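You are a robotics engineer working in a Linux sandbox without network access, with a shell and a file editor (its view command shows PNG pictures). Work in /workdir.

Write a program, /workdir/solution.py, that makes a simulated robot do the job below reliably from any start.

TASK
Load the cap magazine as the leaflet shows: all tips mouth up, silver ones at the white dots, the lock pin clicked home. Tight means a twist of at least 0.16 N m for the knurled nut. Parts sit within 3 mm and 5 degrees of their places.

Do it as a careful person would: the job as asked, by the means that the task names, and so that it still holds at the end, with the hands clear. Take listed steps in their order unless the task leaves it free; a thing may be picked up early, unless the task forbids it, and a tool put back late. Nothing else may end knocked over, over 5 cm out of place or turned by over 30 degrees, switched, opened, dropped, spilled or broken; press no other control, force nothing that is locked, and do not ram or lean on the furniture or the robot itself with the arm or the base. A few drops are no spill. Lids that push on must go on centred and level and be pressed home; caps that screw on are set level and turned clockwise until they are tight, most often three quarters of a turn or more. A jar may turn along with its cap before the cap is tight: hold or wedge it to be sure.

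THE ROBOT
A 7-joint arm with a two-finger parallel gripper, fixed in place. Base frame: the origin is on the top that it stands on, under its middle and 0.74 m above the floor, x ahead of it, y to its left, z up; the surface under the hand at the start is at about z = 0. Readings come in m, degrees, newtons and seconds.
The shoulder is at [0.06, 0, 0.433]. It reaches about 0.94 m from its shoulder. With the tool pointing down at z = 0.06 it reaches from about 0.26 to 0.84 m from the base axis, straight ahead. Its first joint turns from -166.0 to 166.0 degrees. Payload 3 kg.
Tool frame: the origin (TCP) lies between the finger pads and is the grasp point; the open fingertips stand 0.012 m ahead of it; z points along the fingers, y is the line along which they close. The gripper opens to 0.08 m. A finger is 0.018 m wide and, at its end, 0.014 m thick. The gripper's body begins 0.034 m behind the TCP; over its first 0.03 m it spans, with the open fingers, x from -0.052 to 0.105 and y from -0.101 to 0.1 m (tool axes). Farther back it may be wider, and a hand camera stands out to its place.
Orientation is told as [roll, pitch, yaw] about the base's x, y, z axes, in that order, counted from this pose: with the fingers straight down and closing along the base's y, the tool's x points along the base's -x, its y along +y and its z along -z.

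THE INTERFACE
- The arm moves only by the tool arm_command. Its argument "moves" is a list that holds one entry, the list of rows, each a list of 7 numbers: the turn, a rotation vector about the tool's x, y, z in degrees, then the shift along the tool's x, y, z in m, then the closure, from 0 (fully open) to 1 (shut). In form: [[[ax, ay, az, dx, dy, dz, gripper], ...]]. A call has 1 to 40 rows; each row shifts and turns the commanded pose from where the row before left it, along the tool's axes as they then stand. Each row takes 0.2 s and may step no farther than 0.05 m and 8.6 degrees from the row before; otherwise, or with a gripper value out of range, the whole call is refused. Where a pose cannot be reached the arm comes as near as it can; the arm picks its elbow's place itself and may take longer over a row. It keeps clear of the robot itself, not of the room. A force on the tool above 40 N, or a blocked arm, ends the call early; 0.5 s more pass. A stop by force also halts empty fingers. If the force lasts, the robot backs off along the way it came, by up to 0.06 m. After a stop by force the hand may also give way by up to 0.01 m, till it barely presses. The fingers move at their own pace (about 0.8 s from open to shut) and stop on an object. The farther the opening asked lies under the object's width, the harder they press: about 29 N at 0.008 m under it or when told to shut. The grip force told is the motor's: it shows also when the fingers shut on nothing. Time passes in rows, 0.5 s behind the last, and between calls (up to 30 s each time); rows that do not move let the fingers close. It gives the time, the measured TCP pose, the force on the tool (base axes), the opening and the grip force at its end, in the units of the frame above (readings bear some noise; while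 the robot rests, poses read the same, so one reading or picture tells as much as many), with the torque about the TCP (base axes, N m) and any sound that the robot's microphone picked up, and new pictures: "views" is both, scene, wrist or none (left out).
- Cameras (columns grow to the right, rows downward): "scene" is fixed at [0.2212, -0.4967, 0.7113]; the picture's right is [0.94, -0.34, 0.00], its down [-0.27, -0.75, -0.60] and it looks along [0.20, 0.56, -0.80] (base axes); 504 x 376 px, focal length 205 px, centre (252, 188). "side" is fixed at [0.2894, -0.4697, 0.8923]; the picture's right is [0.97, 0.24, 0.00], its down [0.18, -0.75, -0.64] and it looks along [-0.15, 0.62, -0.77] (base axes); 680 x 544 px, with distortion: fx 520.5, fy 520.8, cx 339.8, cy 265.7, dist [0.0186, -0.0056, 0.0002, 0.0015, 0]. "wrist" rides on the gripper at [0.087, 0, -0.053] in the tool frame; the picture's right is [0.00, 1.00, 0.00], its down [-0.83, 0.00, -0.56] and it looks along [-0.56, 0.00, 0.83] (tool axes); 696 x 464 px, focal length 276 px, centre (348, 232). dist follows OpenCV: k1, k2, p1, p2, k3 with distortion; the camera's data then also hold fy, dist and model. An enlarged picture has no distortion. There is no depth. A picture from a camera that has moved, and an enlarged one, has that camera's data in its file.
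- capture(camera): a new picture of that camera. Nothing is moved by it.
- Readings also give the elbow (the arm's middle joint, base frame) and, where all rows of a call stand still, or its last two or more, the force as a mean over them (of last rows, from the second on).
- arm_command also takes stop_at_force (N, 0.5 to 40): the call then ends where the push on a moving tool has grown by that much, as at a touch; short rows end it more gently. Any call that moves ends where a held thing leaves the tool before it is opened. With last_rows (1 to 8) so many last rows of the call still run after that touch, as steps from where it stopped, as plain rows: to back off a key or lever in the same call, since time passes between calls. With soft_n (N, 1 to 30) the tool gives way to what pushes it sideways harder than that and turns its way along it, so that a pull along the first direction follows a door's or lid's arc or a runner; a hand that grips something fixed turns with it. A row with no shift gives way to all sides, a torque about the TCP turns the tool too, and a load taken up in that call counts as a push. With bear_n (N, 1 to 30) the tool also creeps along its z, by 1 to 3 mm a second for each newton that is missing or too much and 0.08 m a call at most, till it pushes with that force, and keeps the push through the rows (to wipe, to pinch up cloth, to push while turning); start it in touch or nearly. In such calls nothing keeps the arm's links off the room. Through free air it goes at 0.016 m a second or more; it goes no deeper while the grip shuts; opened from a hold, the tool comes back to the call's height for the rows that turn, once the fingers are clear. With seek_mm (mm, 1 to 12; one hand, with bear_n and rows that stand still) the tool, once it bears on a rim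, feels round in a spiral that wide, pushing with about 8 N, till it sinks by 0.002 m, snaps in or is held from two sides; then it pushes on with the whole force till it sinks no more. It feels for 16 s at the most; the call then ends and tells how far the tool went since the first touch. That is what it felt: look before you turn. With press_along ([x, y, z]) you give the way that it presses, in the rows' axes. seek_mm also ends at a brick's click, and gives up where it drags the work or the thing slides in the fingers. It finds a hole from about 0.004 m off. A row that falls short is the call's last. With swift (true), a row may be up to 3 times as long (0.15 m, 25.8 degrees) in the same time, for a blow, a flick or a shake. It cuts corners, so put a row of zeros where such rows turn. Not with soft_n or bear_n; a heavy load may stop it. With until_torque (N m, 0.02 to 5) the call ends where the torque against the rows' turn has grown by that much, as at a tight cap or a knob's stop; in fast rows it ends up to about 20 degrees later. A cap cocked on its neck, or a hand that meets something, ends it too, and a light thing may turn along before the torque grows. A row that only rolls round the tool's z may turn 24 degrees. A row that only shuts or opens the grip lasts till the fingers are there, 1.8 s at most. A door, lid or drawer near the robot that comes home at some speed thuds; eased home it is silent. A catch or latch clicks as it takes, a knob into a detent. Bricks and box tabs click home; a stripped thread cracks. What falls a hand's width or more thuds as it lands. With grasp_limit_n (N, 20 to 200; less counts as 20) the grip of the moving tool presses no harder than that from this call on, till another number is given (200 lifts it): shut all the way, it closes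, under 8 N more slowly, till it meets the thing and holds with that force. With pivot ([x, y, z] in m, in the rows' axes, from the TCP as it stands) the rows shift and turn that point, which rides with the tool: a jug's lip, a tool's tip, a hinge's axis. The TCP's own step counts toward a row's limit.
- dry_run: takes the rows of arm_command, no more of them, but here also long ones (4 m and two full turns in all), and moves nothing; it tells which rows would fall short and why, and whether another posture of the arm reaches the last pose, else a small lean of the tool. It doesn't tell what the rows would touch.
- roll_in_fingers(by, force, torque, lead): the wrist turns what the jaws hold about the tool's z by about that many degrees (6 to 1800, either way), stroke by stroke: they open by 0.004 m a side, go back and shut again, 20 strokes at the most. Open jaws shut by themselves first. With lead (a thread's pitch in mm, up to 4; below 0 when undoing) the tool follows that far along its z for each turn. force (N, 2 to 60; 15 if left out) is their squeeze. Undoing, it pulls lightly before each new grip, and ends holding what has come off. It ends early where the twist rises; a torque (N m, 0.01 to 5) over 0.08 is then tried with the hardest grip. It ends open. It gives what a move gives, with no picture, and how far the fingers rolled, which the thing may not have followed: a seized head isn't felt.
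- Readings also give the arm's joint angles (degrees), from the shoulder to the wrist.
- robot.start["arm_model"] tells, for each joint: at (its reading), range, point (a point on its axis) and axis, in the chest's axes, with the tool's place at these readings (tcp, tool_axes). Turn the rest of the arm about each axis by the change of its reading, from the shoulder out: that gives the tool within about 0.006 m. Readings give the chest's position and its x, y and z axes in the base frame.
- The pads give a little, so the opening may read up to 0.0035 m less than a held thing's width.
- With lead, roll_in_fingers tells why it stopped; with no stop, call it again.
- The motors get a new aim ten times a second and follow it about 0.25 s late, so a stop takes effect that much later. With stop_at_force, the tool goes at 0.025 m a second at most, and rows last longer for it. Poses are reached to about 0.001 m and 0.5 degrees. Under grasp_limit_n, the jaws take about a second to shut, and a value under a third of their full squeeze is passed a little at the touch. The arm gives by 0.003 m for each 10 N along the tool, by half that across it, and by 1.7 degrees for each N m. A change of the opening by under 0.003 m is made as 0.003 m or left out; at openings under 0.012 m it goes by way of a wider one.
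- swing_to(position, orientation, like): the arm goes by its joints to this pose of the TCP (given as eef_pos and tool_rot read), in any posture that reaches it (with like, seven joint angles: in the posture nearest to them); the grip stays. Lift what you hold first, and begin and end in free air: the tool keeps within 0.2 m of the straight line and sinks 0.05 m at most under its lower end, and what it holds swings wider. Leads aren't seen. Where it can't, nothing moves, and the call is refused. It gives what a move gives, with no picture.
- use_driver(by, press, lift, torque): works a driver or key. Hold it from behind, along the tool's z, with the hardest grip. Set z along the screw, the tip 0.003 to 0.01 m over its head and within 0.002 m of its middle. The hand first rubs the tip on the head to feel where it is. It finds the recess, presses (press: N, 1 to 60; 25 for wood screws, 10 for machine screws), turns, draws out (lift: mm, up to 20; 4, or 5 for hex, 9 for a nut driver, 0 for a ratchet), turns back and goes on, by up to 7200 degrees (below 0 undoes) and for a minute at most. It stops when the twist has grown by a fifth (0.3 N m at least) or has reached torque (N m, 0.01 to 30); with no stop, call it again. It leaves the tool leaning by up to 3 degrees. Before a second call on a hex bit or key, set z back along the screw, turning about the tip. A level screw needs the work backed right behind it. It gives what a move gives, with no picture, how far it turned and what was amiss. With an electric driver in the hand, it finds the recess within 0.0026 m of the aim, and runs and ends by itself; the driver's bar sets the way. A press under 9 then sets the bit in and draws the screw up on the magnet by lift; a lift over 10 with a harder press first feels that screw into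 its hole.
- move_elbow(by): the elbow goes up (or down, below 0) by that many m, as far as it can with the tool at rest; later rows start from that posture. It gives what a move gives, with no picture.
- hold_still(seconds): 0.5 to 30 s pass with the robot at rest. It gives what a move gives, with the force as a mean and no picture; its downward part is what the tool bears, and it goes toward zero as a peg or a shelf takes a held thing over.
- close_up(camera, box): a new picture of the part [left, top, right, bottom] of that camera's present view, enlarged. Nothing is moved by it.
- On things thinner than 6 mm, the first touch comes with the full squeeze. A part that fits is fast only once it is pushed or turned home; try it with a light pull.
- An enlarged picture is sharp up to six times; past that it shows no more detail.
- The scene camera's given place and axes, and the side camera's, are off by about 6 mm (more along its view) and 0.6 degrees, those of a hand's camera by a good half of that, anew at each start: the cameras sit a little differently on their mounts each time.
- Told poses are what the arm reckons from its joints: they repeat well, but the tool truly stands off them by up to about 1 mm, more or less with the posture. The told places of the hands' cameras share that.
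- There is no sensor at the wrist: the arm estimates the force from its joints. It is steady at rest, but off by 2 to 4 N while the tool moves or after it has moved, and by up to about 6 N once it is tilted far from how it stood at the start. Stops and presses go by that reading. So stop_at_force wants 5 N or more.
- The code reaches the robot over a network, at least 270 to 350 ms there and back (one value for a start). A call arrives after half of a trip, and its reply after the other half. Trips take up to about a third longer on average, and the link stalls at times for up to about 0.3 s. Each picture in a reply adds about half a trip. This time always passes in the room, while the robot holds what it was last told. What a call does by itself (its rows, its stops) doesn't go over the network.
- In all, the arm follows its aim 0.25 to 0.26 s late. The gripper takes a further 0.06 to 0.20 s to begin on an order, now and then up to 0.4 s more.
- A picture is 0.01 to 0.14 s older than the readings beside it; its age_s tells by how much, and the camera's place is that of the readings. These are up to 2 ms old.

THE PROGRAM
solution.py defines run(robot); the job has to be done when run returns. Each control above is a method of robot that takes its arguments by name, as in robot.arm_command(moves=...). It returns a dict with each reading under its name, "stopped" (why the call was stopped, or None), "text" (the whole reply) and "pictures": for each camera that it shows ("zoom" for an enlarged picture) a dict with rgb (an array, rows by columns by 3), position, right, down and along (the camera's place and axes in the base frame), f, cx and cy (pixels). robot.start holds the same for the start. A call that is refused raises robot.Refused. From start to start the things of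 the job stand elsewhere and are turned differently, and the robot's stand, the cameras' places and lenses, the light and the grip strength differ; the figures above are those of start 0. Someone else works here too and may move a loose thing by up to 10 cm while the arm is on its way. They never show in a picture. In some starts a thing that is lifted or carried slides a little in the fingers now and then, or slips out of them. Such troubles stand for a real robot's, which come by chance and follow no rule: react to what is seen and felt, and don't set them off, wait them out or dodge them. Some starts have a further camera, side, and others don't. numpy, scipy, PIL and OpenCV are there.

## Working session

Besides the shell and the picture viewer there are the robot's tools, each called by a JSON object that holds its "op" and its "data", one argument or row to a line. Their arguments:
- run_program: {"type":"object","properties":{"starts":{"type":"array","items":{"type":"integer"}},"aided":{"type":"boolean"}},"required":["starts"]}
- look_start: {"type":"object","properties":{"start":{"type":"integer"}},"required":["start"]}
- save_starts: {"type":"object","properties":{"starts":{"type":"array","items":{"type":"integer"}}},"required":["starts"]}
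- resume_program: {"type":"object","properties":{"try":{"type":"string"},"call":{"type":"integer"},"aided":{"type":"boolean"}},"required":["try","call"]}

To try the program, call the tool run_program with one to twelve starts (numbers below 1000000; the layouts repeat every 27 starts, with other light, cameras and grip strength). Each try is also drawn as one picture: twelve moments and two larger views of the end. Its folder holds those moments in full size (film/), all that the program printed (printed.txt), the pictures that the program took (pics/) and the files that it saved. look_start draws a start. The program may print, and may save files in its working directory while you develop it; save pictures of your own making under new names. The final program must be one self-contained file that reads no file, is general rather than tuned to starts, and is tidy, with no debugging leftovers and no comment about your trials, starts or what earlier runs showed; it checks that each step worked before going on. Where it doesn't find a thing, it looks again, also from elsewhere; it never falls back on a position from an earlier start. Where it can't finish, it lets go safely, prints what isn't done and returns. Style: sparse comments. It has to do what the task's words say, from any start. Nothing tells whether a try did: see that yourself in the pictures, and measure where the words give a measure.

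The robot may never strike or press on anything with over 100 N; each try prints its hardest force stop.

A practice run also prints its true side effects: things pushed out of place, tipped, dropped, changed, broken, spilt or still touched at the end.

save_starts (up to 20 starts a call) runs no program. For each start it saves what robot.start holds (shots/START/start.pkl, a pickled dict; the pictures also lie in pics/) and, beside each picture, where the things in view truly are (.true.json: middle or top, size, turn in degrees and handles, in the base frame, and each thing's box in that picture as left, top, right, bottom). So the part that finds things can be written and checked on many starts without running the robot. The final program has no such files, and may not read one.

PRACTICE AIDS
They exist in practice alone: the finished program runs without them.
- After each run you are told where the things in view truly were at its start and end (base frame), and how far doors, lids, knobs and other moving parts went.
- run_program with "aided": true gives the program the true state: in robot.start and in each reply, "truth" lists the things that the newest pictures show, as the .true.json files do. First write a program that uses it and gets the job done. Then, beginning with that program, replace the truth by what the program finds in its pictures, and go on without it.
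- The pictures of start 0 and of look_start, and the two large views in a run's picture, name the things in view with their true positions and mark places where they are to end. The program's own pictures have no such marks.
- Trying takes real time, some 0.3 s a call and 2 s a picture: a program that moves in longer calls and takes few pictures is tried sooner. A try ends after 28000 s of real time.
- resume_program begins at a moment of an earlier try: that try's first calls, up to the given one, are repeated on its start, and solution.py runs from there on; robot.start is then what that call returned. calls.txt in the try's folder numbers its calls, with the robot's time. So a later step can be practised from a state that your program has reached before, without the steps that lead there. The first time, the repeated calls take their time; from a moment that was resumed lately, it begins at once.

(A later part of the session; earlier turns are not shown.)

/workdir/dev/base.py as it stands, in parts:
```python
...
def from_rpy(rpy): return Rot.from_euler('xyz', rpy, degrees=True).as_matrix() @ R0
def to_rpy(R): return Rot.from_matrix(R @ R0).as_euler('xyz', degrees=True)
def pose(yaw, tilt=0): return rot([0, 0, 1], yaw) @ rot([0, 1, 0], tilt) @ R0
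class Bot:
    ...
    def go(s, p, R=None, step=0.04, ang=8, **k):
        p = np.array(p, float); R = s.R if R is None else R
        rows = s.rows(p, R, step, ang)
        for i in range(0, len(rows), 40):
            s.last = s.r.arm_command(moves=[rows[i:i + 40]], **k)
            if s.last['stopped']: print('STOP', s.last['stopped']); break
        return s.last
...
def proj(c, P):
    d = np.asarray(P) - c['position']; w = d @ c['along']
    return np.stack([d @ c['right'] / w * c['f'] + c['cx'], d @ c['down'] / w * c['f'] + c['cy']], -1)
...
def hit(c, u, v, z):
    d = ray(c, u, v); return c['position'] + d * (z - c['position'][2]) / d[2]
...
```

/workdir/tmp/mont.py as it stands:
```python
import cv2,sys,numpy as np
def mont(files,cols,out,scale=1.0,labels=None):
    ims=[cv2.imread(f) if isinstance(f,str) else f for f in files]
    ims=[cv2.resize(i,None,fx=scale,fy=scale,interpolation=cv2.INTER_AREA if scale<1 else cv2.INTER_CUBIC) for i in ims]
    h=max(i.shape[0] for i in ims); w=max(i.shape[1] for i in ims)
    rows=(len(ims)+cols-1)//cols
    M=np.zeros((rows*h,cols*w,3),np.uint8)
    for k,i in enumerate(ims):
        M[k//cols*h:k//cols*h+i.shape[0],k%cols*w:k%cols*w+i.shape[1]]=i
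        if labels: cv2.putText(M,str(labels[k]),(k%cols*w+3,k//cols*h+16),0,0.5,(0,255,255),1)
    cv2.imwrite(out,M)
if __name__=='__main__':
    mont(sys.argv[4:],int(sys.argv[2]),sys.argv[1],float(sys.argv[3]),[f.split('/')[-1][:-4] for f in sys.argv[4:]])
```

View /workdir/tmp/m.png

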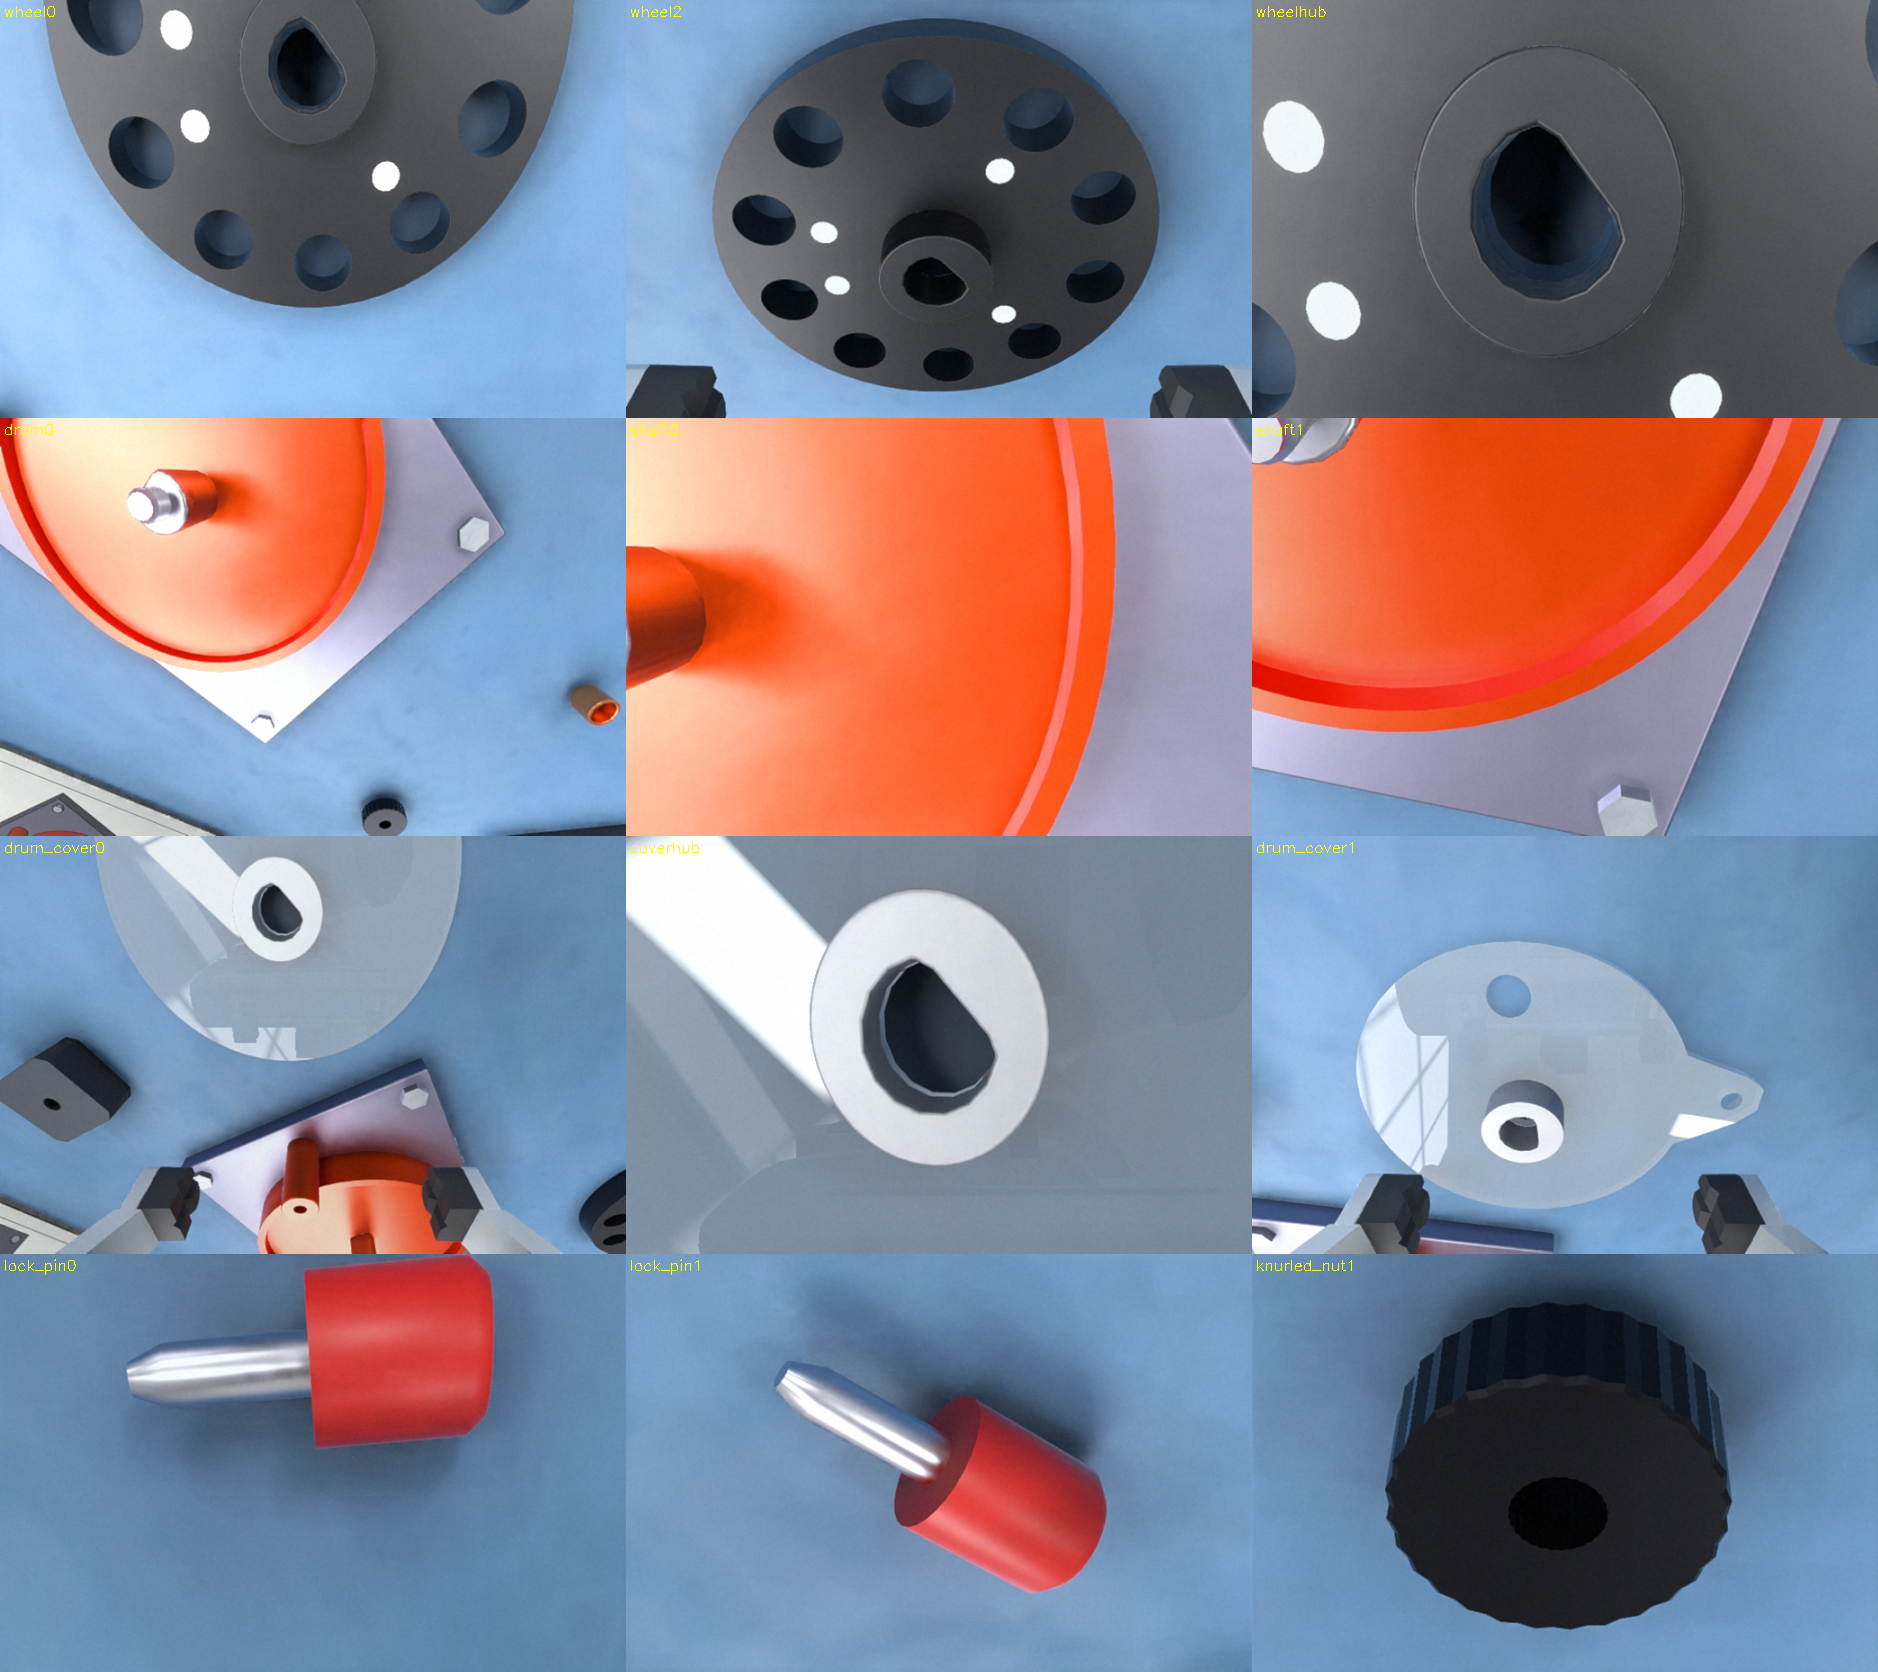

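```bash
cd /workdir; cat > dev/fit.py <<'E'
import sys; sys.path[:0]=['/workdir/tmp','/workdir/dev']
from base import *
from mont import mont
from scipy.optimize import least_squares
def load(n):
    d=pickle.load(open(n+'.pkl','rb'))
    M=np.stack([d['right'],d['down'],d['along']],1); u,s,vt=np.linalg.svd(M); d['M']=u@vt
    d['img']=cv2.GaussianBlur(np.sqrt(d['rgb'].astype(np.float32)/255),(0,0),1.0)
    return d
def camof(d,cal):
    return d['position']+d['M']@cal[:3], d['M']@Rot.from_rotvec(cal[3:6]).as_matrix()
def prj(d,cal,P):
    C,M=camof(d,cal); q=(P-C)@M
    return q[...,:2]/q[...,2:]*d['f']+[d['cx'],d['cy']]
def circ(c,r,n=40,a0=0,a1=2*np.pi):
    a=np.linspace(a0,a1,n,endpoint=False); u=np.stack([np.cos(a),np.sin(a),0*a],1)
    return np.asarray(c)+r*u, u
def edges(d,cal,P,N,rng):
    q=prj(d,cal,P); T=np.cross([0,0,1.],N); t=prj(d,cal,P+T*1e-4)-q; t/=np.linalg.norm(t,axis=1,keepdims=True)
    n=np.stack([t[:,1],-t[:,0]],1); sc=((prj(d,cal,P+N*1e-4)-q)*n).sum(1)/1e-4; n*=np.sign(sc)[:,None]; sc=abs(sc)
    s=np.linspace(-1,1,61); L=np.maximum(rng*sc,3)
    S=q[:,None]+n[:,None]*(s[None,:,None]*L[:,None,None])-.5
    v=cv2.remap(d['img'],S[...,0].astype('f'),S[...,1].astype('f'),cv2.INTER_CUBIC)
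    g=np.linalg.norm(v[:,2:]-v[:,:-2],axis=2); k=np.clip((g*(1-.3*s[1:-1]**2)).argmax(1),1,57); i=np.arange(len(P))
    a,b,c=g[i,k-1],g[i,k],g[i,k+1]; off=np.clip(.5*(a-c)/(a-2*b+c-1e-9),-1,1)
    e=q+n*((k+1+off-30)/30*L)[:,None]
    h,w=v.shape[:2]; H,W=d['img'].shape[:2]
    ok=(S[...,0].min(1)>1)&(S[...,0].max(1)<W-2)&(S[...,1].min(1)>1)&(S[...,1].max(1)<H-2)&(b/(L/15)>0.006)
    return e,n,sc,ok
def fit(views,model,x0,rngs,calf,prior=None):
    x=np.array(x0,float)
    for r in rngs:
        P,N=model(x); ob=[edges(d,calf(x),P,N,r) for d in views]
        def res(x):
            P,_=model(x); o=[(((prj(d,calf(x),P)-e)*n).sum(1)/sc)[ok]*1e3 for d,(e,n,sc,ok) in zip(views,ob)]
            return np.concatenate(o+([prior(x)] if prior else []))
        s=least_squares(res,x,loss='cauchy',f_scale=max(r*1e3/6,.08),x_scale=1e-3); x=s.x
    print('n',len(s.fun),'med',np.median(abs(s.fun)),[round(float(np.median(abs((((prj(d,calf(x),model(x)[0])-e)*n).sum(1)/sc)[ok]*1e3))),3) for d,(e,n,sc,ok) in zip(views,ob)])
    return x
def draw(d,cal,P,col=(0,255,0)):
    im=d['rgb'][...,::-1].copy()
    for u,v in prj(d,cal,P):
        if abs(u)<5e3 and abs(v)<5e3: cv2.circle(im,(int((u-.5)*16),int((v-.5)*16)),20,col,-1,cv2.LINE_AA,4)
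    return im
def cat(*L): return np.concatenate([l[0] for l in L]),np.concatenate([l[1] for l in L])
def ortho(d,cal,c,half,res):
    g=np.arange(-half,half,res)+res/2; X,Y=np.meshgrid(g,-g); P=np.stack([X+c[0],Y+c[1],0*X+c[2]],-1)
    q=prj(d,cal,P)-.5
    return cv2.remap(d['rgb'][...,::-1].copy(),q[...,0].astype('f'),q[...,1].astype('f'),cv2.INTER_LINEAR)
E
cat > tmp/w1.py <<'E'
import sys; sys.path[:0]=['dev']
from fit import *
D='runs/008_start1/'
V=[load(D+f'wheel{k}') for k in range(7)]
for d in V:
    R=from_rpy(d['read']['tool_rot']); print(R.T@(d['position']-d['read']['eef_pos'])*1e3, R.T@d['along'], R.T@d['right'],d['f'],d['rgb'].shape)
def dots(d):
    m=(d['rgb'].min(2)>215).astype('u1'); n,l,st,ce=cv2.connectedComponentsWithStats(m)
    return np.array([hit(d,*(ce[i]+.5),0.013) for i in range(1,n) if st[i,4]>60])
for d in V: 
    p=dots(d)-[.405,.374,0]; print(np.round(np.hypot(p[:,0],p[:,1])*1e3,1),np.round(np.degrees(np.arctan2(p[:,1],p[:,0])),1))
mont([ortho(d,np.zeros(6),[.405,.374,.013],.07,.0003) for d in V[1:5]],4,'tmp/m.png')
E
python3 tmp/w1.py
```

```text
[ 87.3464   0.2047 -53.2004] [-0.5648 -0.0005  0.8252] [-0.001   1.     -0.0001] 543.9 (464, 696, 3)
[ 87.0583  -0.3345 -53.7049] [-0.5625  0.0002  0.8268] [-0.      1.     -0.0003] 537.8 (464, 696, 3)
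[ 86.5708   0.4624 -53.5018] [-0.5617 -0.0005  0.8274] [-0.0012  1.     -0.0003] 630.6 (464, 696, 3)
[ 86.4043   0.7648 -53.4996] [-0.562  -0.0031  0.8271] [-0.0045  1.      0.0007] 540.1 (464, 696, 3)
[ 86.709    0.3261 -53.3529] [-0.5618  0.0023  0.8274] [0.0041 1.     0.0002] 895.1 (464, 696, 3)
[ 86.9814   0.371  -53.0275] [-0.5653 -0.0009  0.825 ] [-0.0017  1.     -0.    ] 659.8 (464, 696, 3)
[ 87.015   -0.0088 -53.5044] [-0.5619 -0.0003  0.8272] [0.0029 1.     0.0023] 589.9 (464, 696, 3)
[32.4 31.2 28.6] [-66.  -31.3  81.2]
[32.6 31.5 28.9 28.4] [-173.6   84.5  -66.1  -27.4]
[32.4 32.  30.2 27.8] [-167.8  -68.   -33.1   83.3]
[32.9 33.5 28.5 30. ] [ -60.4  -27.1 -168.3   75.6]
[33.5 32.  29.9 28. ] [-168.   -69.2  -33.8   84.8]
[33.3 32.1 30.3 28.5] [-168.3  -68.4  -32.8   83.7]
[33.6 29.5 29.5 27.5] [-171.2   86.7  -69.9  -31.8]
```

View /workdir/tmp/m.png

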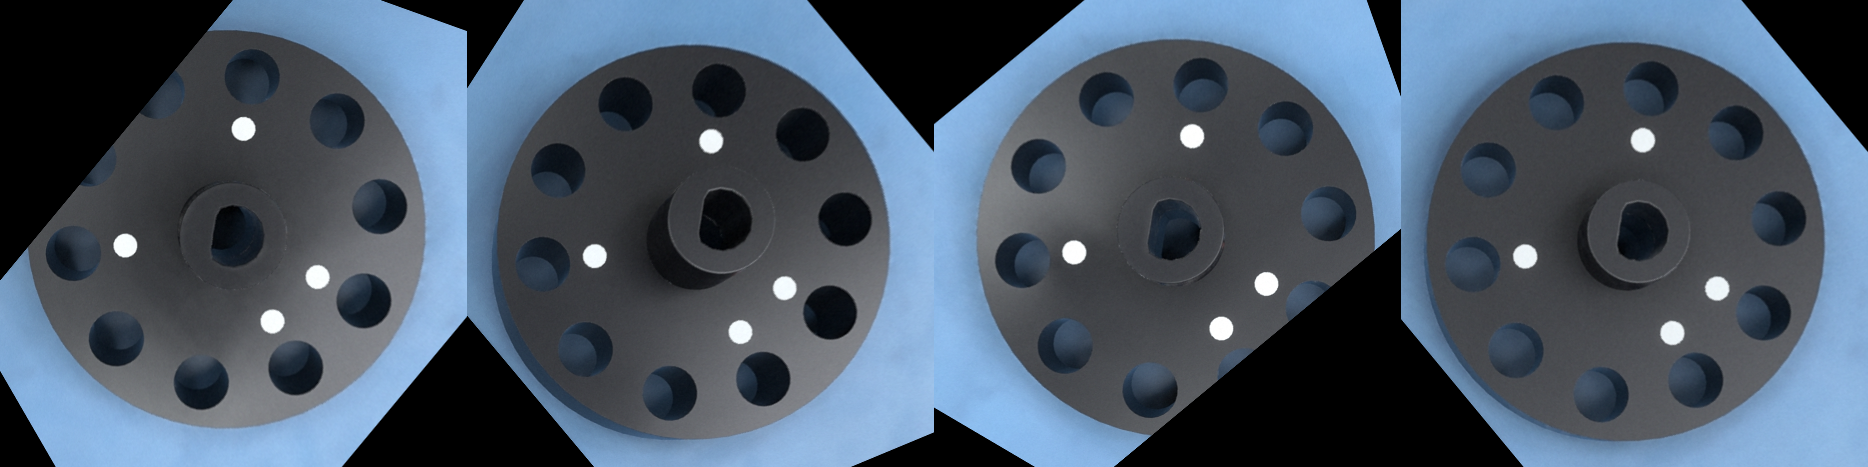

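```bash
cd /workdir; cat > tmp/w2.py <<'E'
import sys; sys.path[:0]=['dev']
from fit import *
D='runs/008_start1/'
V=[load(D+f'wheel{k}') for k in range(7)]
def dots(d):
    m=(d['rgb'].min(2)>215).astype('u1'); n,l,st,ce=cv2.connectedComponentsWithStats(m)
    return np.array([ce[i]+.5 for i in range(1,n) if st[i,4]>60])
A=np.radians([18,126,162,270])
def dp(x): return np.stack([x[6]+x[10]*np.cos(A+x[9]),x[7]+x[10]*np.sin(A+x[9]),0*A+x[8]],1)
ob=[dots(d) for d in V]
def res(x):
    o=[]
    for d,q in zip(V,ob):
        p=prj(d,x[:6],dp(x))
        for u in q: o+=list(p[np.argmin(np.linalg.norm(p-u,axis=1))]-u)
    return np.array(o)
s=least_squares(res,[0]*6+[.405,.374,.013,np.radians(170),.031],x_scale=1e-3); print(s.x*1e3,np.std(s.fun))
def model(x):
    a=np.radians(18+36*np.arange(10))+x[9]
    L=[circ([x[6]+x[11]*np.cos(t),x[7]+x[11]*np.sin(t),x[8]],x[12],16) for t in a]+[circ(p,x[13],10) for p in dp(x)]
    return cat(*L)
x=fit(V,model,list(s.x)+[.047,.0083,.0035],[.002,.001,.0006,.0006],lambda x:x[:6]); print(x*1e3, np.degrees(x[9]))
np.save('tmp/cal1.npy',x[:6]); cal=x[:6]
for d in V:
    y=fit([d],lambda y:model(np.r_[x[:6],y,x[10:]]),x[6:10],[.001,.0006],lambda y:cal); print((y-x[6:10])*1e3)
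y=fit(V,lambda y:circ([x[6],x[7],y[0]],y[1],100),[x[8],.0605],[.001,.0006],lambda y:cal); print('outer',y*1e3)
V2=V+[load(D+'wheelhub')]
y=fit(V2,lambda y:circ([x[6],x[7],y[0]],y[1],100),[.025,.015],[.002,.001,.0006],lambda y:cal); print('hub',y*1e3)
def dee(c,r,flat,yaw,n=30):
    a=np.arccos(flat/r); P,N=circ(c,r,n,yaw+a+.1,yaw+2*np.pi-a); u=np.array([np.cos(yaw),np.sin(yaw),0]); v=np.array([-u[1],u[0],0])
    t=np.linspace(-.85,.85,12)*r*np.sin(a)
    return cat((P,N),(np.asarray(c)+flat*u+t[:,None]*v,np.tile(u,(12,1))))
z=fit(V2,lambda z:dee([x[6],x[7],y[0]],z[0],z[1],z[2]),[.0082,.006,x[9]],[.0015,.001,.0006],lambda y:cal); print('D',z*1e3,np.degrees(z[2]))
mont([draw(V2[i],cal,cat(model(x),dee([x[6],x[7],y[0]],*z),circ([x[6],x[7],y[0]],y[1]))[0]) for i in (2,7)],2,'tmp/m.png')
E
python3 tmp/w2.py
```

```text
[   1.5014    1.6218   -0.659    -8.3544   -5.5342    2.0811  405.3318  374.1308   13.5897 2973.3302   30.9687] 0.3331285056626091
n 1285 med 0.0918119511395159 [0.074, 0.078, 0.165, 0.067, 0.092, 0.096, 0.121]
[   1.4542    1.5766   -0.8319   -8.6896   -5.3805    2.2791  405.3413  374.1141   13.4164 2973.4304   31.0264   46.9023    8.2761    3.6131] 170.3650104018891
n 123 med 0.061581905104885114 [0.062]
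[-0.0105 -0.0707 -0.0522 -0.0052]
n 182 med 0.06476380171081508 [0.065]
[ 0.0112  0.0401  0.1412 -0.0818]
n 200 med 0.08869933890833862 [0.089]
[ 0.2886  0.1092 -0.0276  0.2668]
n 180 med 0.05982028755720567 [0.06]
[-0.0231 -0.0069 -0.0102 -0.0485]
n 200 med 0.0824965459335954 [0.082]
[-0.0238 -0.0733  0.15    0.5749]
n 200 med 0.08118539594009404 [0.081]
[-0.0851  0.1251 -0.1637 -0.8222]
n 200 med 0.09620555919965953 [0.096]
[-0.1598 -0.0409  0.0157  0.1523]
n 606 med 0.10652092737008156 [0.109, 0.097, 0.173, 0.065, 0.093, 0.129, 0.098]
outer [13.3154 60.3575]
n 768 med 0.14279459354222576 [0.115, 0.149, 0.145, 0.129, 0.137, 0.105, 0.204, 0.183]
hub [25.2045 14.826 ]
n 336 med 0.12201428012471251 [0.143, 0.093, 0.17, 0.145, 0.106, 0.103, 0.108, 0.156]
D [   8.5042    5.4866 2999.6477] 171.86715603594214/workdir/tmp/w2.py:30: RuntimeWarning: invalid value encountered in arccos
  a=np.arccos(flat/r); P,N=circ(c,r,n,yaw+a+.1,yaw+2*np.pi-a); u=np.array([np.cos(yaw),np.sin(yaw),0]); v=np.array([-u[1],u[0],0])
```

View /workdir/tmp/m.png

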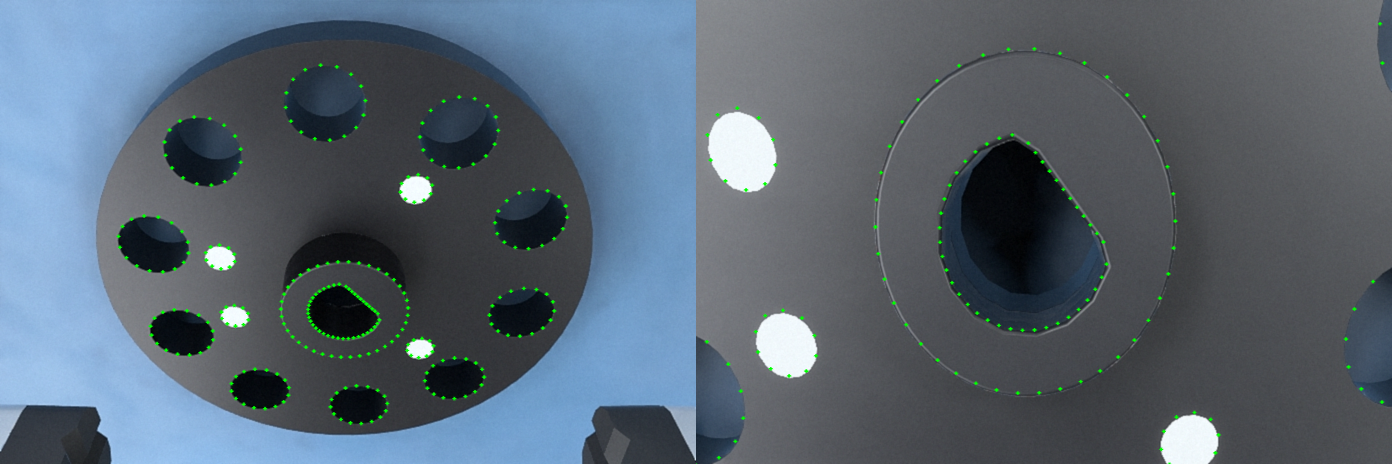

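```bash
cd /workdir; cat > tmp/w3.py <<'E'
import sys; sys.path[:0]=['dev']
from fit import *
D='runs/008_start1/'; cal=np.load('tmp/cal1.npy')
V=[load(D+f'drum{k}') for k in range(4)]+[load(D+'drum_cover0')]
mont([ortho(d,cal,[.435,.14,.035],.12,.00055) for d in V[:4]]+[ortho(load(D+f'drum_cover{k}'),cal,[.298,.071,.003],.12,.00055) for k in (0,1)]+[cv2.resize(cv2.imread(D+n+'.png'),(436,290)) for n in ('copper_tip0','silver_tip1')],4,'tmp/m.png')
E
python3 tmp/w3.py
```

```text
(no output)
```

View /workdir/tmp/m.png

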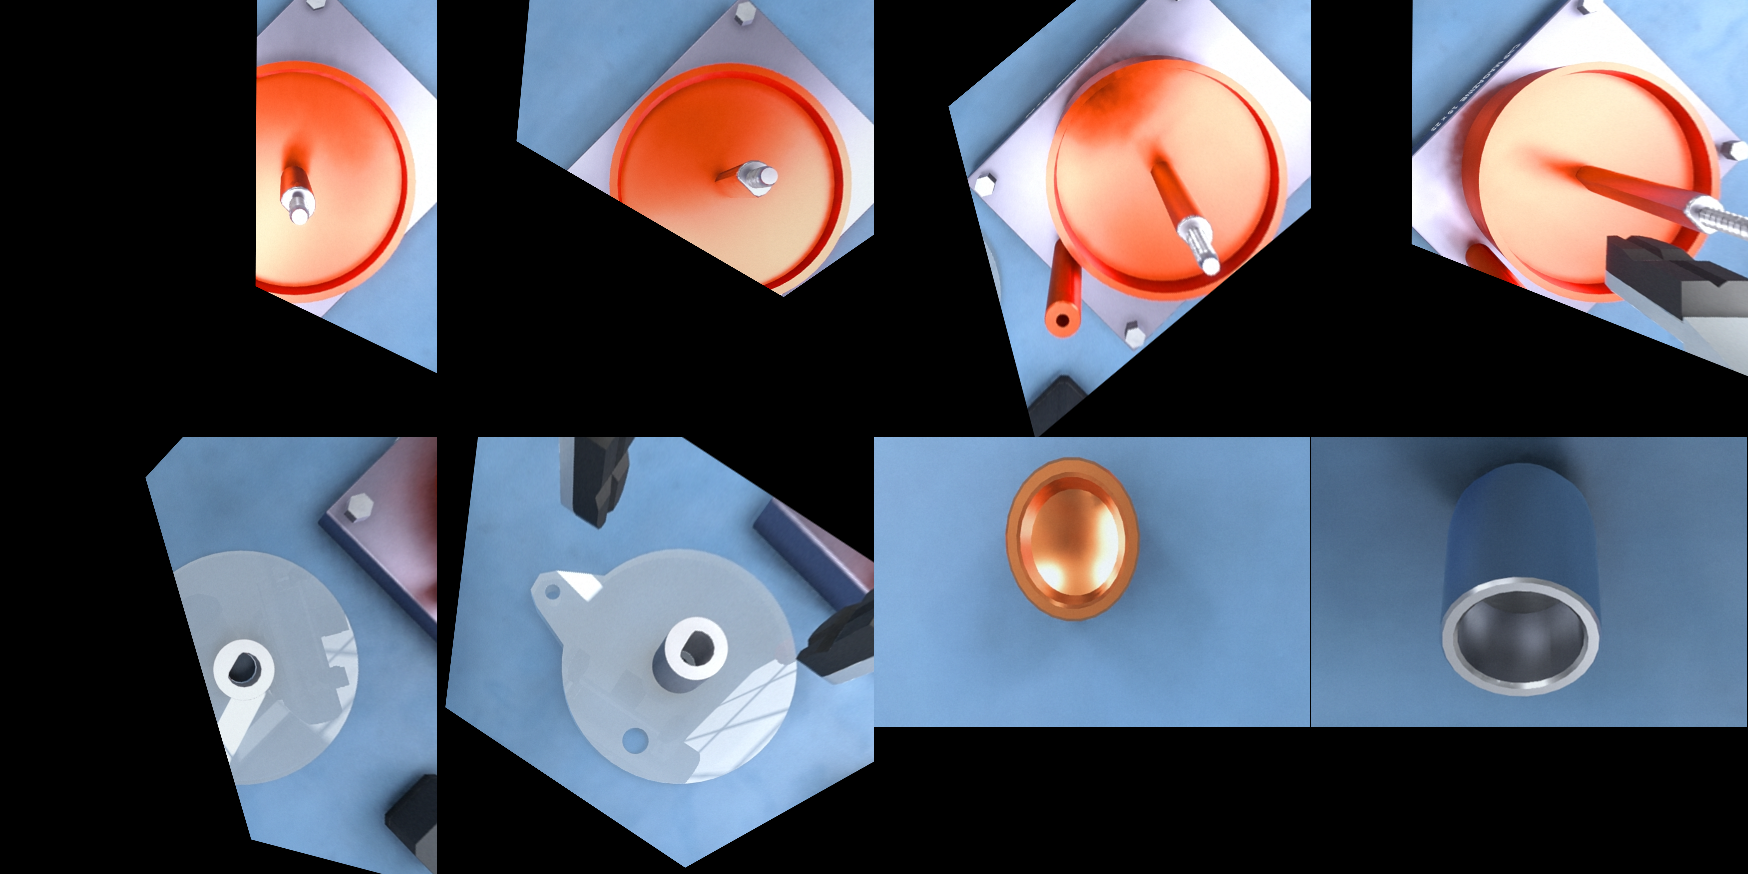

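```bash
cd /workdir; cat >> dev/fit.py <<'E'
def dee(c,r,flat,yaw,n=30):
    a=np.arccos(np.clip(flat/r,-1,1)); P,N=circ(c,r,n,yaw+a+.1,yaw+2*np.pi-a); u=np.array([np.cos(yaw),np.sin(yaw),0]); v=np.array([-u[1],u[0],0])
    t=np.linspace(-.85,.85,12)*r*np.sin(a)
    return cat((P,N),(np.asarray(c)+flat*u+t[:,None]*v,np.tile(u,(12,1))))
def tri(views,cal,pts):
    A=0;b=0
    for d,(u,v) in zip(views,pts):
        C,M=camof(d,cal); r=M@[(u-d['cx'])/d['f'],(v-d['cy'])/d['f'],1]; r/=np.linalg.norm(r); Q=np.eye(3)-np.outer(r,r); A=A+Q; b=b+Q@C
    return np.linalg.solve(A,b)
E
cat > tmp/w4.py <<'E'
import sys; sys.path[:0]=['dev']
from fit import *
D='runs/008_start1/'; cal=np.load('tmp/cal1.npy'); cf=lambda x:cal
V=[load(D+f'drum{k}') for k in range(4)]+[load(D+'drum_cover0')]
x=fit(V,lambda x:circ(x[:3],x[3],100),[.478,.16,.035,.0665],[.002,.001,.0006],cf); print('rim outer',x*1e3); c=x
y=fit(V,lambda y:circ(c[:3],y[0],100),[.062],[.0015,.001,.0006],cf); print('rim inner',y*1e3)
def op(i,u,v,z=.035):
    return prj(V[i],cal,np.array([.435-.12+u*.00055,.14+.12-v*.00055,z]))
top=tri(V[:3],cal,[op(0,299,215),op(1,769-437,176),op(2,1211-874,266)]); print('top',top*1e3)
y=fit(V[:3],lambda y:circ(y[:3],y[3],30),[*top,.003],[.001,.0006],cf); print('stud top',y*1e3); st=y
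sh=tri(V[:3],cal,[op(0,297,202),op(1,755-437,178),op(2,1195-874,234)]); print('sh',sh*1e3)
y=fit(V[:3],lambda y:dee([*c[:2],y[0]],y[1],y[2],y[3]),[sh[2],.0075,.0048,np.radians(-135)],[.001,.0006],cf); print('shoulder',y*1e3,np.degrees(y[3])); sd=y
po=tri([V[2],V[4]],cal,[op(2,1063-874,320),(300/.9,(1210-836)/.9)]); print('post',po*1e3,np.linalg.norm(po[:2]-c[:2]),np.degrees(np.arctan2(*(po-c[:3])[1::-1])))
y=fit([V[2],V[4]],lambda y:cat(circ(y[:3],y[3],30),circ(y[:3],y[4],30)),[*po,.003,.008],[.001,.0006],cf); print('post',y*1e3); pp=y
ims=[draw(V[i],cal,cat(circ(c[:3],c[3]),circ(st[:3],st[3],10),dee([*c[:2],sd[0]],*sd[1:]),circ(pp[:3],pp[4],10))[0]) for i in (0,2)]
C=[load(D+f'drum_cover{k}') for k in (0,1)]+[load(D+'coverhub')]
h=fit(C,lambda y:circ(y[:3],y[3],60),[.311,.063,.018,.014],[.003,.001,.0006],cf); print('hub',h*1e3)
y=fit(C,lambda y:dee(h[:3],*y),[.0084,.0054,np.radians(150)],[.0015,.001,.0006],cf); print('D',y*1e3,np.degrees(y[2])); ya=y[2]; dd=y
y=fit(C,lambda y:circ([*h[:2],y[0]],y[1],100),[.003,.0635],[.002,.001,.0006],cf); print('disc',y*1e3); zt=y[0]
u=np.array([np.cos(ya),np.sin(ya),0])
y=fit(C[1:2],lambda y:circ([*y[:2],zt],y[2],30),[*(h[:3]+u*.08)[:2],.004],[.002,.001,.0006],cf); print('tabhole',y*1e3,np.linalg.norm(y[:2]-h[:2]),np.degrees(np.arctan2(*(y[:2]-h[:2])[::-1]))); th=y
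y=fit(C[1:2],lambda y:circ([*y[:2],zt],y[2],30),[.178+(635-437)*.00055,.191-(740-437)*.00055,.007],[.002,.001,.0006],cf); print('window',y*1e3,np.linalg.norm(y[:2]-h[:2]),np.degrees(np.arctan2(*(y[:2]-h[:2])[::-1])))
for p in [(601,576),(563,570),(540,572),(531,590),(535,606),(566,641)]:
    q=np.array([.178+(p[0]-437)*.00055,.191-(p[1]-437)*.00055,0])-[*h[:2],0]; print('tab',np.round([q@u*1e3,np.cross(u,q)[2]*1e3],1),end=' ')
N=[load(D+f'knurled_nut{k}') for k in (0,1)]
y=fit(N,lambda y:cat(circ(y[:3],y[3],60),circ(y[:3],y[4],30)),[.665,.25,.016,.015,.004],[.002,.001,.0006],cf); print('nut',y*1e3)
for nm,c0 in (('copper_tip',[.559,.486]),('silver_tip',[.246,-.25])):
    N=[load(D+f'{nm}{k}') for k in (0,1)]
    y=fit(N,lambda y:cat(circ(y[:3],y[3],60),circ(y[:3],y[4],30)),[*c0,.023,.008,.0063],[.001,.0007,.0005],cf); print(nm,y*1e3)
ims+=[ortho(load(D+f'lock_pin{k}'),cal,[.373,-.102,.008],.0232,.0001) for k in (0,1)]
mont(ims,2,'tmp/m.png')
E
python3 tmp/w4.py
```

```text
n 353 med 0.15336940802124263 [0.107, 0.156, 0.158, 0.135, 0.269]
rim outer [477.1415 158.7483  32.0007  67.9973]
n 337 med 0.2214213574532539 [0.322, 0.169, 0.239, 0.146, 0.449]
rim inner [63.2953]
top [476.9475 159.2304  81.0743]
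n 90 med 0.08253643676098335 [0.039, 0.06, 0.202]
stud top [477.1418 159.0019  81.2525   3.0502]
sh [476.9083 159.6729  67.967 ]
n 118 med 0.18866530571792756 [0.156, 0.133, 0.297]
shoulder [   67.2117     7.6954     4.525  -2339.2395] -134.02854797057117
post [420.4801 102.4286  50.5985] 0.07989007139586228 -135.17332007974417
n 118 med 0.22019139425893813 [0.214, 0.236]
post [420.3368 102.4517  50.4939   2.9193   8.7632]
n 180 med 0.05468760391040593 [0.061, 0.089, 0.033]
hub [310.5541  64.0947  17.9803  14.8568]
n 126 med 0.07805957198282715 [0.096, 0.081, 0.069]
D [   8.4044    5.5883 2611.0838] 149.60408018348434
n 152 med 0.09149438471989443 [0.091, 0.091, nan]
disc [ 4.1869 63.8546]
n 30 med 0.07762323764378495 [0.078]
tabhole [241.6703 104.6898   4.0469] 0.07995586261455524 149.48793175380496
n 30 med 0.05199720643672519 [0.052]
window [286.7223  23.6281   7.1174] 0.0469626919418502 -120.49494924075475
tab [ 62.1 -22.1] tab [ 81.8 -14.4] tab [92.1 -7. ] tab [91.4  4. ] tab [85.  10.5] tab [60.6 18.5] n 163 med 0.123569130182488 [0.097, 0.153]
nut [664.7732 249.5721  15.8426  14.7694   4.257 ]
n 180 med 0.028955318814886298 [0.025, 0.037]
copper_tip [559.4072 485.1711  22.3613   7.9136   6.1703]
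n 180 med 0.04455476834008919 [0.019, 0.212]
silver_tip [ 245.8321 -250.4776   22.686     7.6226    6.5629]
numpy/_core/fromnumeric.py:3860: RuntimeWarning: Mean of empty slice.
  return _methods._mean(a, axis=axis, dtype=dtype,
numpy/_core/_methods.py:144: RuntimeWarning: invalid value encountered in scalar divide
  ret = ret.dtype.type(ret / rcount)
```

View /workdir/tmp/m.png

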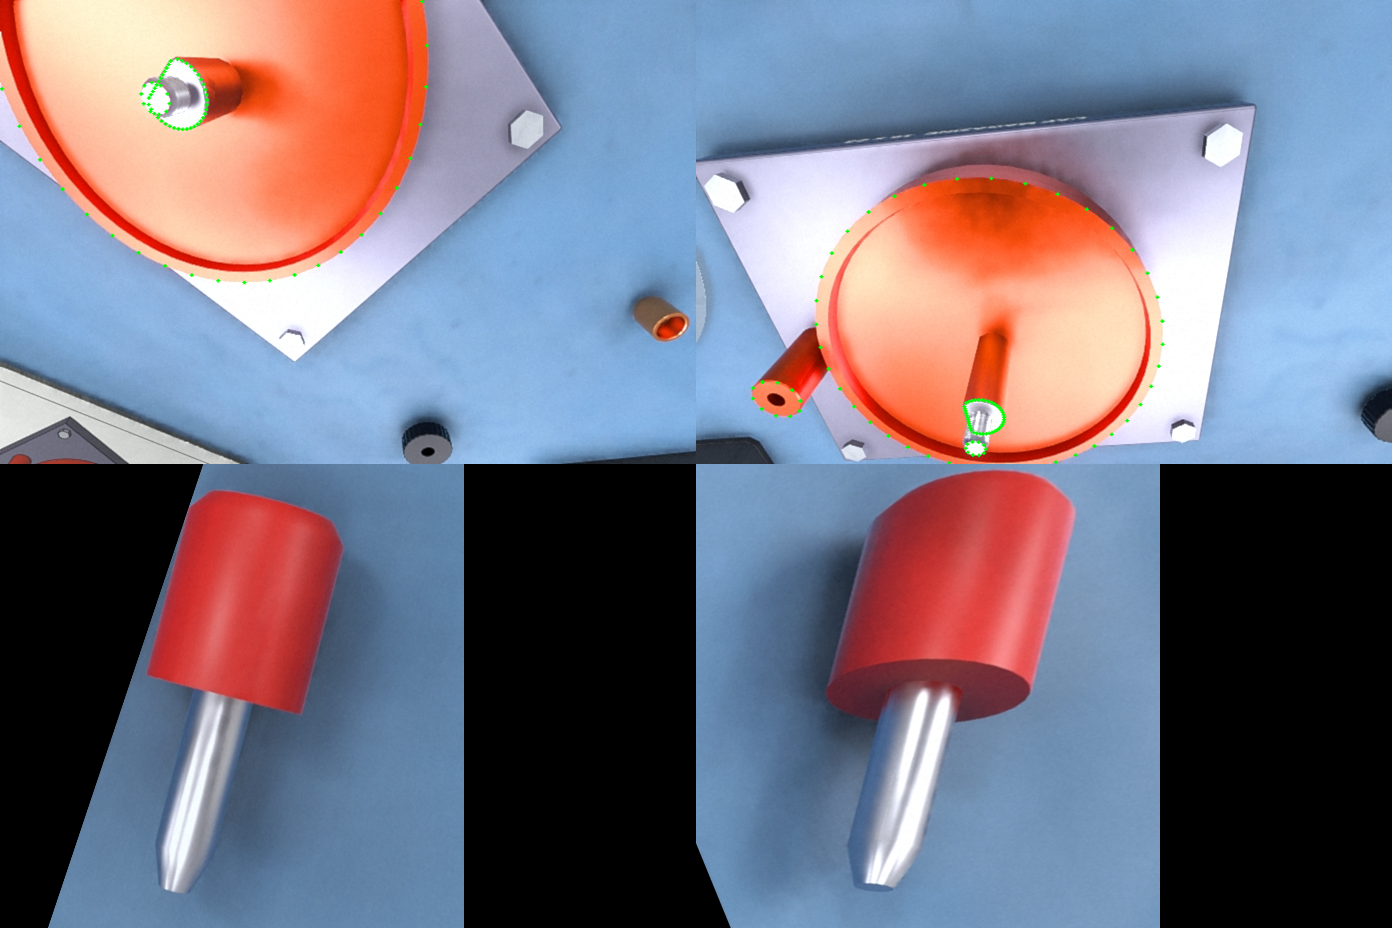

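```bash
cd /workdir
cat > dev/kin.py <<'E'
SHOULDER = np.array([0.06, 0, 0.433])
LIMITS = np.array([[-164, 164], [-99, 99], [-164, 164], [6, 174], [-164, 164], [-33, 179], [-209, 119]], float)
def turn(axis, a):
    a = np.asarray(a, float); c, s = np.cos(a), np.sin(a)
    M = np.zeros(a.shape + (3, 3)); i, j = (axis + 1) % 3, (axis + 2) % 3
    M[..., axis, axis] = 1; M[..., i, i] = M[..., j, j] = c; M[..., j, i] = s; M[..., i, j] = -s
    return M
def chain(q):
    q = np.radians(q)
    R1 = turn(2, q[..., 0]); R2 = R1 @ turn(1, q[..., 1]); R3 = R2 @ turn(2, q[..., 2])
    E = SHOULDER + R3 @ [0.0825, 0, 0.316]
    R4 = R3 @ turn(1, q[..., 3]); W = E + R4 @ [-0.0825, 0, 0.384]
    R5 = R4 @ turn(2, q[..., 4]); R6 = R5 @ turn(1, q[..., 5]); R7 = R6 @ turn(2, q[..., 6])
    S = np.broadcast_to(SHOULDER, E.shape)
    return [(S, R1), (S, R2), (E, R3), (E, R4), (W, R5), (W, R6), (W + R6 @ [-0.088, 0, 0.207], R7)]
def postures(p, R, q7):
    """All arm postures for tool poses p, R (n each) and last-joint angles q7 (m): n x 4m x 7, NaN where none."""
    p, R = p[:, None], R[:, None]
    R6 = R @ turn(2, -np.radians(q7))
    d = p + R6 @ [0.088, 0, -0.207] - SHOULDER
    a, b = np.hypot(0.0825, 0.316), np.hypot(0.0825, 0.384)
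    out = []
    with np.errstate(invalid='ignore'):
        q4 = np.arccos(((d * d).sum(-1) - a * a - b * b) / (2 * a * b)) + np.arctan2(0.0825, 0.316) + np.arctan2(0.0825, 0.384)
        v4 = turn(1, -q4) @ [0.0825, 0, 0.316] + [-0.0825, 0, 0.384]
        v6 = np.einsum('...ij,...i->...j', R6, d)
        s5 = np.arcsin(-v6[..., 1] / v4[..., 0])
        for q5 in (s5, np.pi - s5):
            q6 = np.arctan2(v4[..., 0] * np.cos(q5), v4[..., 2]) - np.arctan2(v6[..., 0], v6[..., 2])
            R3 = R6 @ turn(1, -q6) @ turn(2, -q5) @ turn(1, -q4)
            for s in (1, -1):
                q = np.stack([np.arctan2(s * R3[..., 1, 2], s * R3[..., 0, 2]), s * np.arccos(R3[..., 2, 2]),
                              np.arctan2(s * R3[..., 2, 1], -s * R3[..., 2, 0]), q4, q5, q6, 0 * q4], -1)
                q = (np.degrees(q) + 180) % 360 - 180; q[..., 6] = q7
                q[~((q > LIMITS[:, 0]) & (q < LIMITS[:, 1])).all(-1)] = np.nan
                out.append(q)
    return np.concatenate(out, 1)
E
cat > dev/e3.py <<'E'
def run(robot):
    b = Bot(robot)
    def probe(name, p0, R, d, step, via=None):
        rows = []; pp, RR = b.p, b.R
        for w in (via or []) + [p0]:
            rows += b.rows(np.array(w), R, 1, 90, pp, RR); pp, RR = np.array(w), R
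        n0 = len(rows)
        rows += [[0, 0, 0, *(R.T @ d * step).tolist(), b.g]] * (40 - n0)
        t = time.time(); r = robot.dry_run(moves=[rows])
        print(name, 'n0', n0, p0, '%.1fs' % (time.time() - t), r['text'][:420])
    b.go([0.2, 0.45, 0.25], pose(60))
    print(b.last['joint angles'], b.p, chain(np.array(b.last['joint angles']))[-1])
    Y = np.array([0, -1., 0]); Z = np.array([0, 0, -1.])
    probe('A box', [0.08, 0.33, 0.03], pose(-90), Y, .002)
    probe('A2 cam', [0.08, 0.38, 0.03], pose(90), Y, .002)
    probe('A3 body', [0.08, 0.38, 0.03], pose(0), Y, .002)
    probe('B fingers', [0.08, 0.29, 0.09], pose(-90), Y, .002)
    probe('C down', [0.12, 0.20, 0.17], pose(-90), Z, .002, via=[[0.15, .3, .2]])
    print(robot.capture(camera='scene').keys())
    print(robot.close_up(camera='wrist', box=[0.5, 0.5, 100.2, 100])['text'][:600])
E
cat dev/base.py dev/kin.py dev/e3.py > solution.py; python3 - <<'E'
exec(open('dev/base.py').read()); exec(open('dev/kin.py').read())
for s in (0,5,25):
    d=pickle.load(open(f'shots/{s}/start.pkl','rb')); q=np.array(d['arm_model']['at']); p,R=chain(q)[-1]
    print(p,d['eef_pos'],to_rpy(R),d['tool_rot']); print(postures(p[None],R[None],q[6:7]))
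E
```

```text
[0.4799 0.0689 0.3333] [0.4796, 0.069, 0.3334] [-0.0622  0.068  -0.0511] [-0.1, 0.1, -0.1]
[[[   nan    nan    nan    nan    nan    nan    nan]
  [  7.19 -12.58   2.18 148.57   0.61  44.08   8.93]
  [   nan    nan    nan    nan    nan    nan    nan]
  [   nan    nan    nan    nan    nan    nan    nan]]]
[0.0751 0.4104 0.3017] [0.0752, 0.4103, 0.3016] [-0.0263  0.0243  0.0125] [0.0, 0.0, 0.0]
[[[-116.53   12.21 -154.64  152.7     8.37   38.69   81.76]
  [  63.47  -12.21   25.36  152.7     8.37   38.69   81.76]
  [    nan     nan     nan     nan     nan     nan     nan]
  [    nan     nan     nan     nan     nan     nan     nan]]]
[ 0.3986 -0.3635  0.2723] [0.3989, -0.3634, 0.2722] [-0.0131 -0.0136  0.0253] [0.0, 0.0, 0.1]
[[[-44.03   5.82  -2.98 137.71   0.51  36.46 -47.43]
  [   nan    nan    nan    nan    nan    nan    nan]
  [   nan    nan    nan    nan    nan    nan    nan]
  [   nan    nan    nan    nan    nan    nan    nan]]]
```

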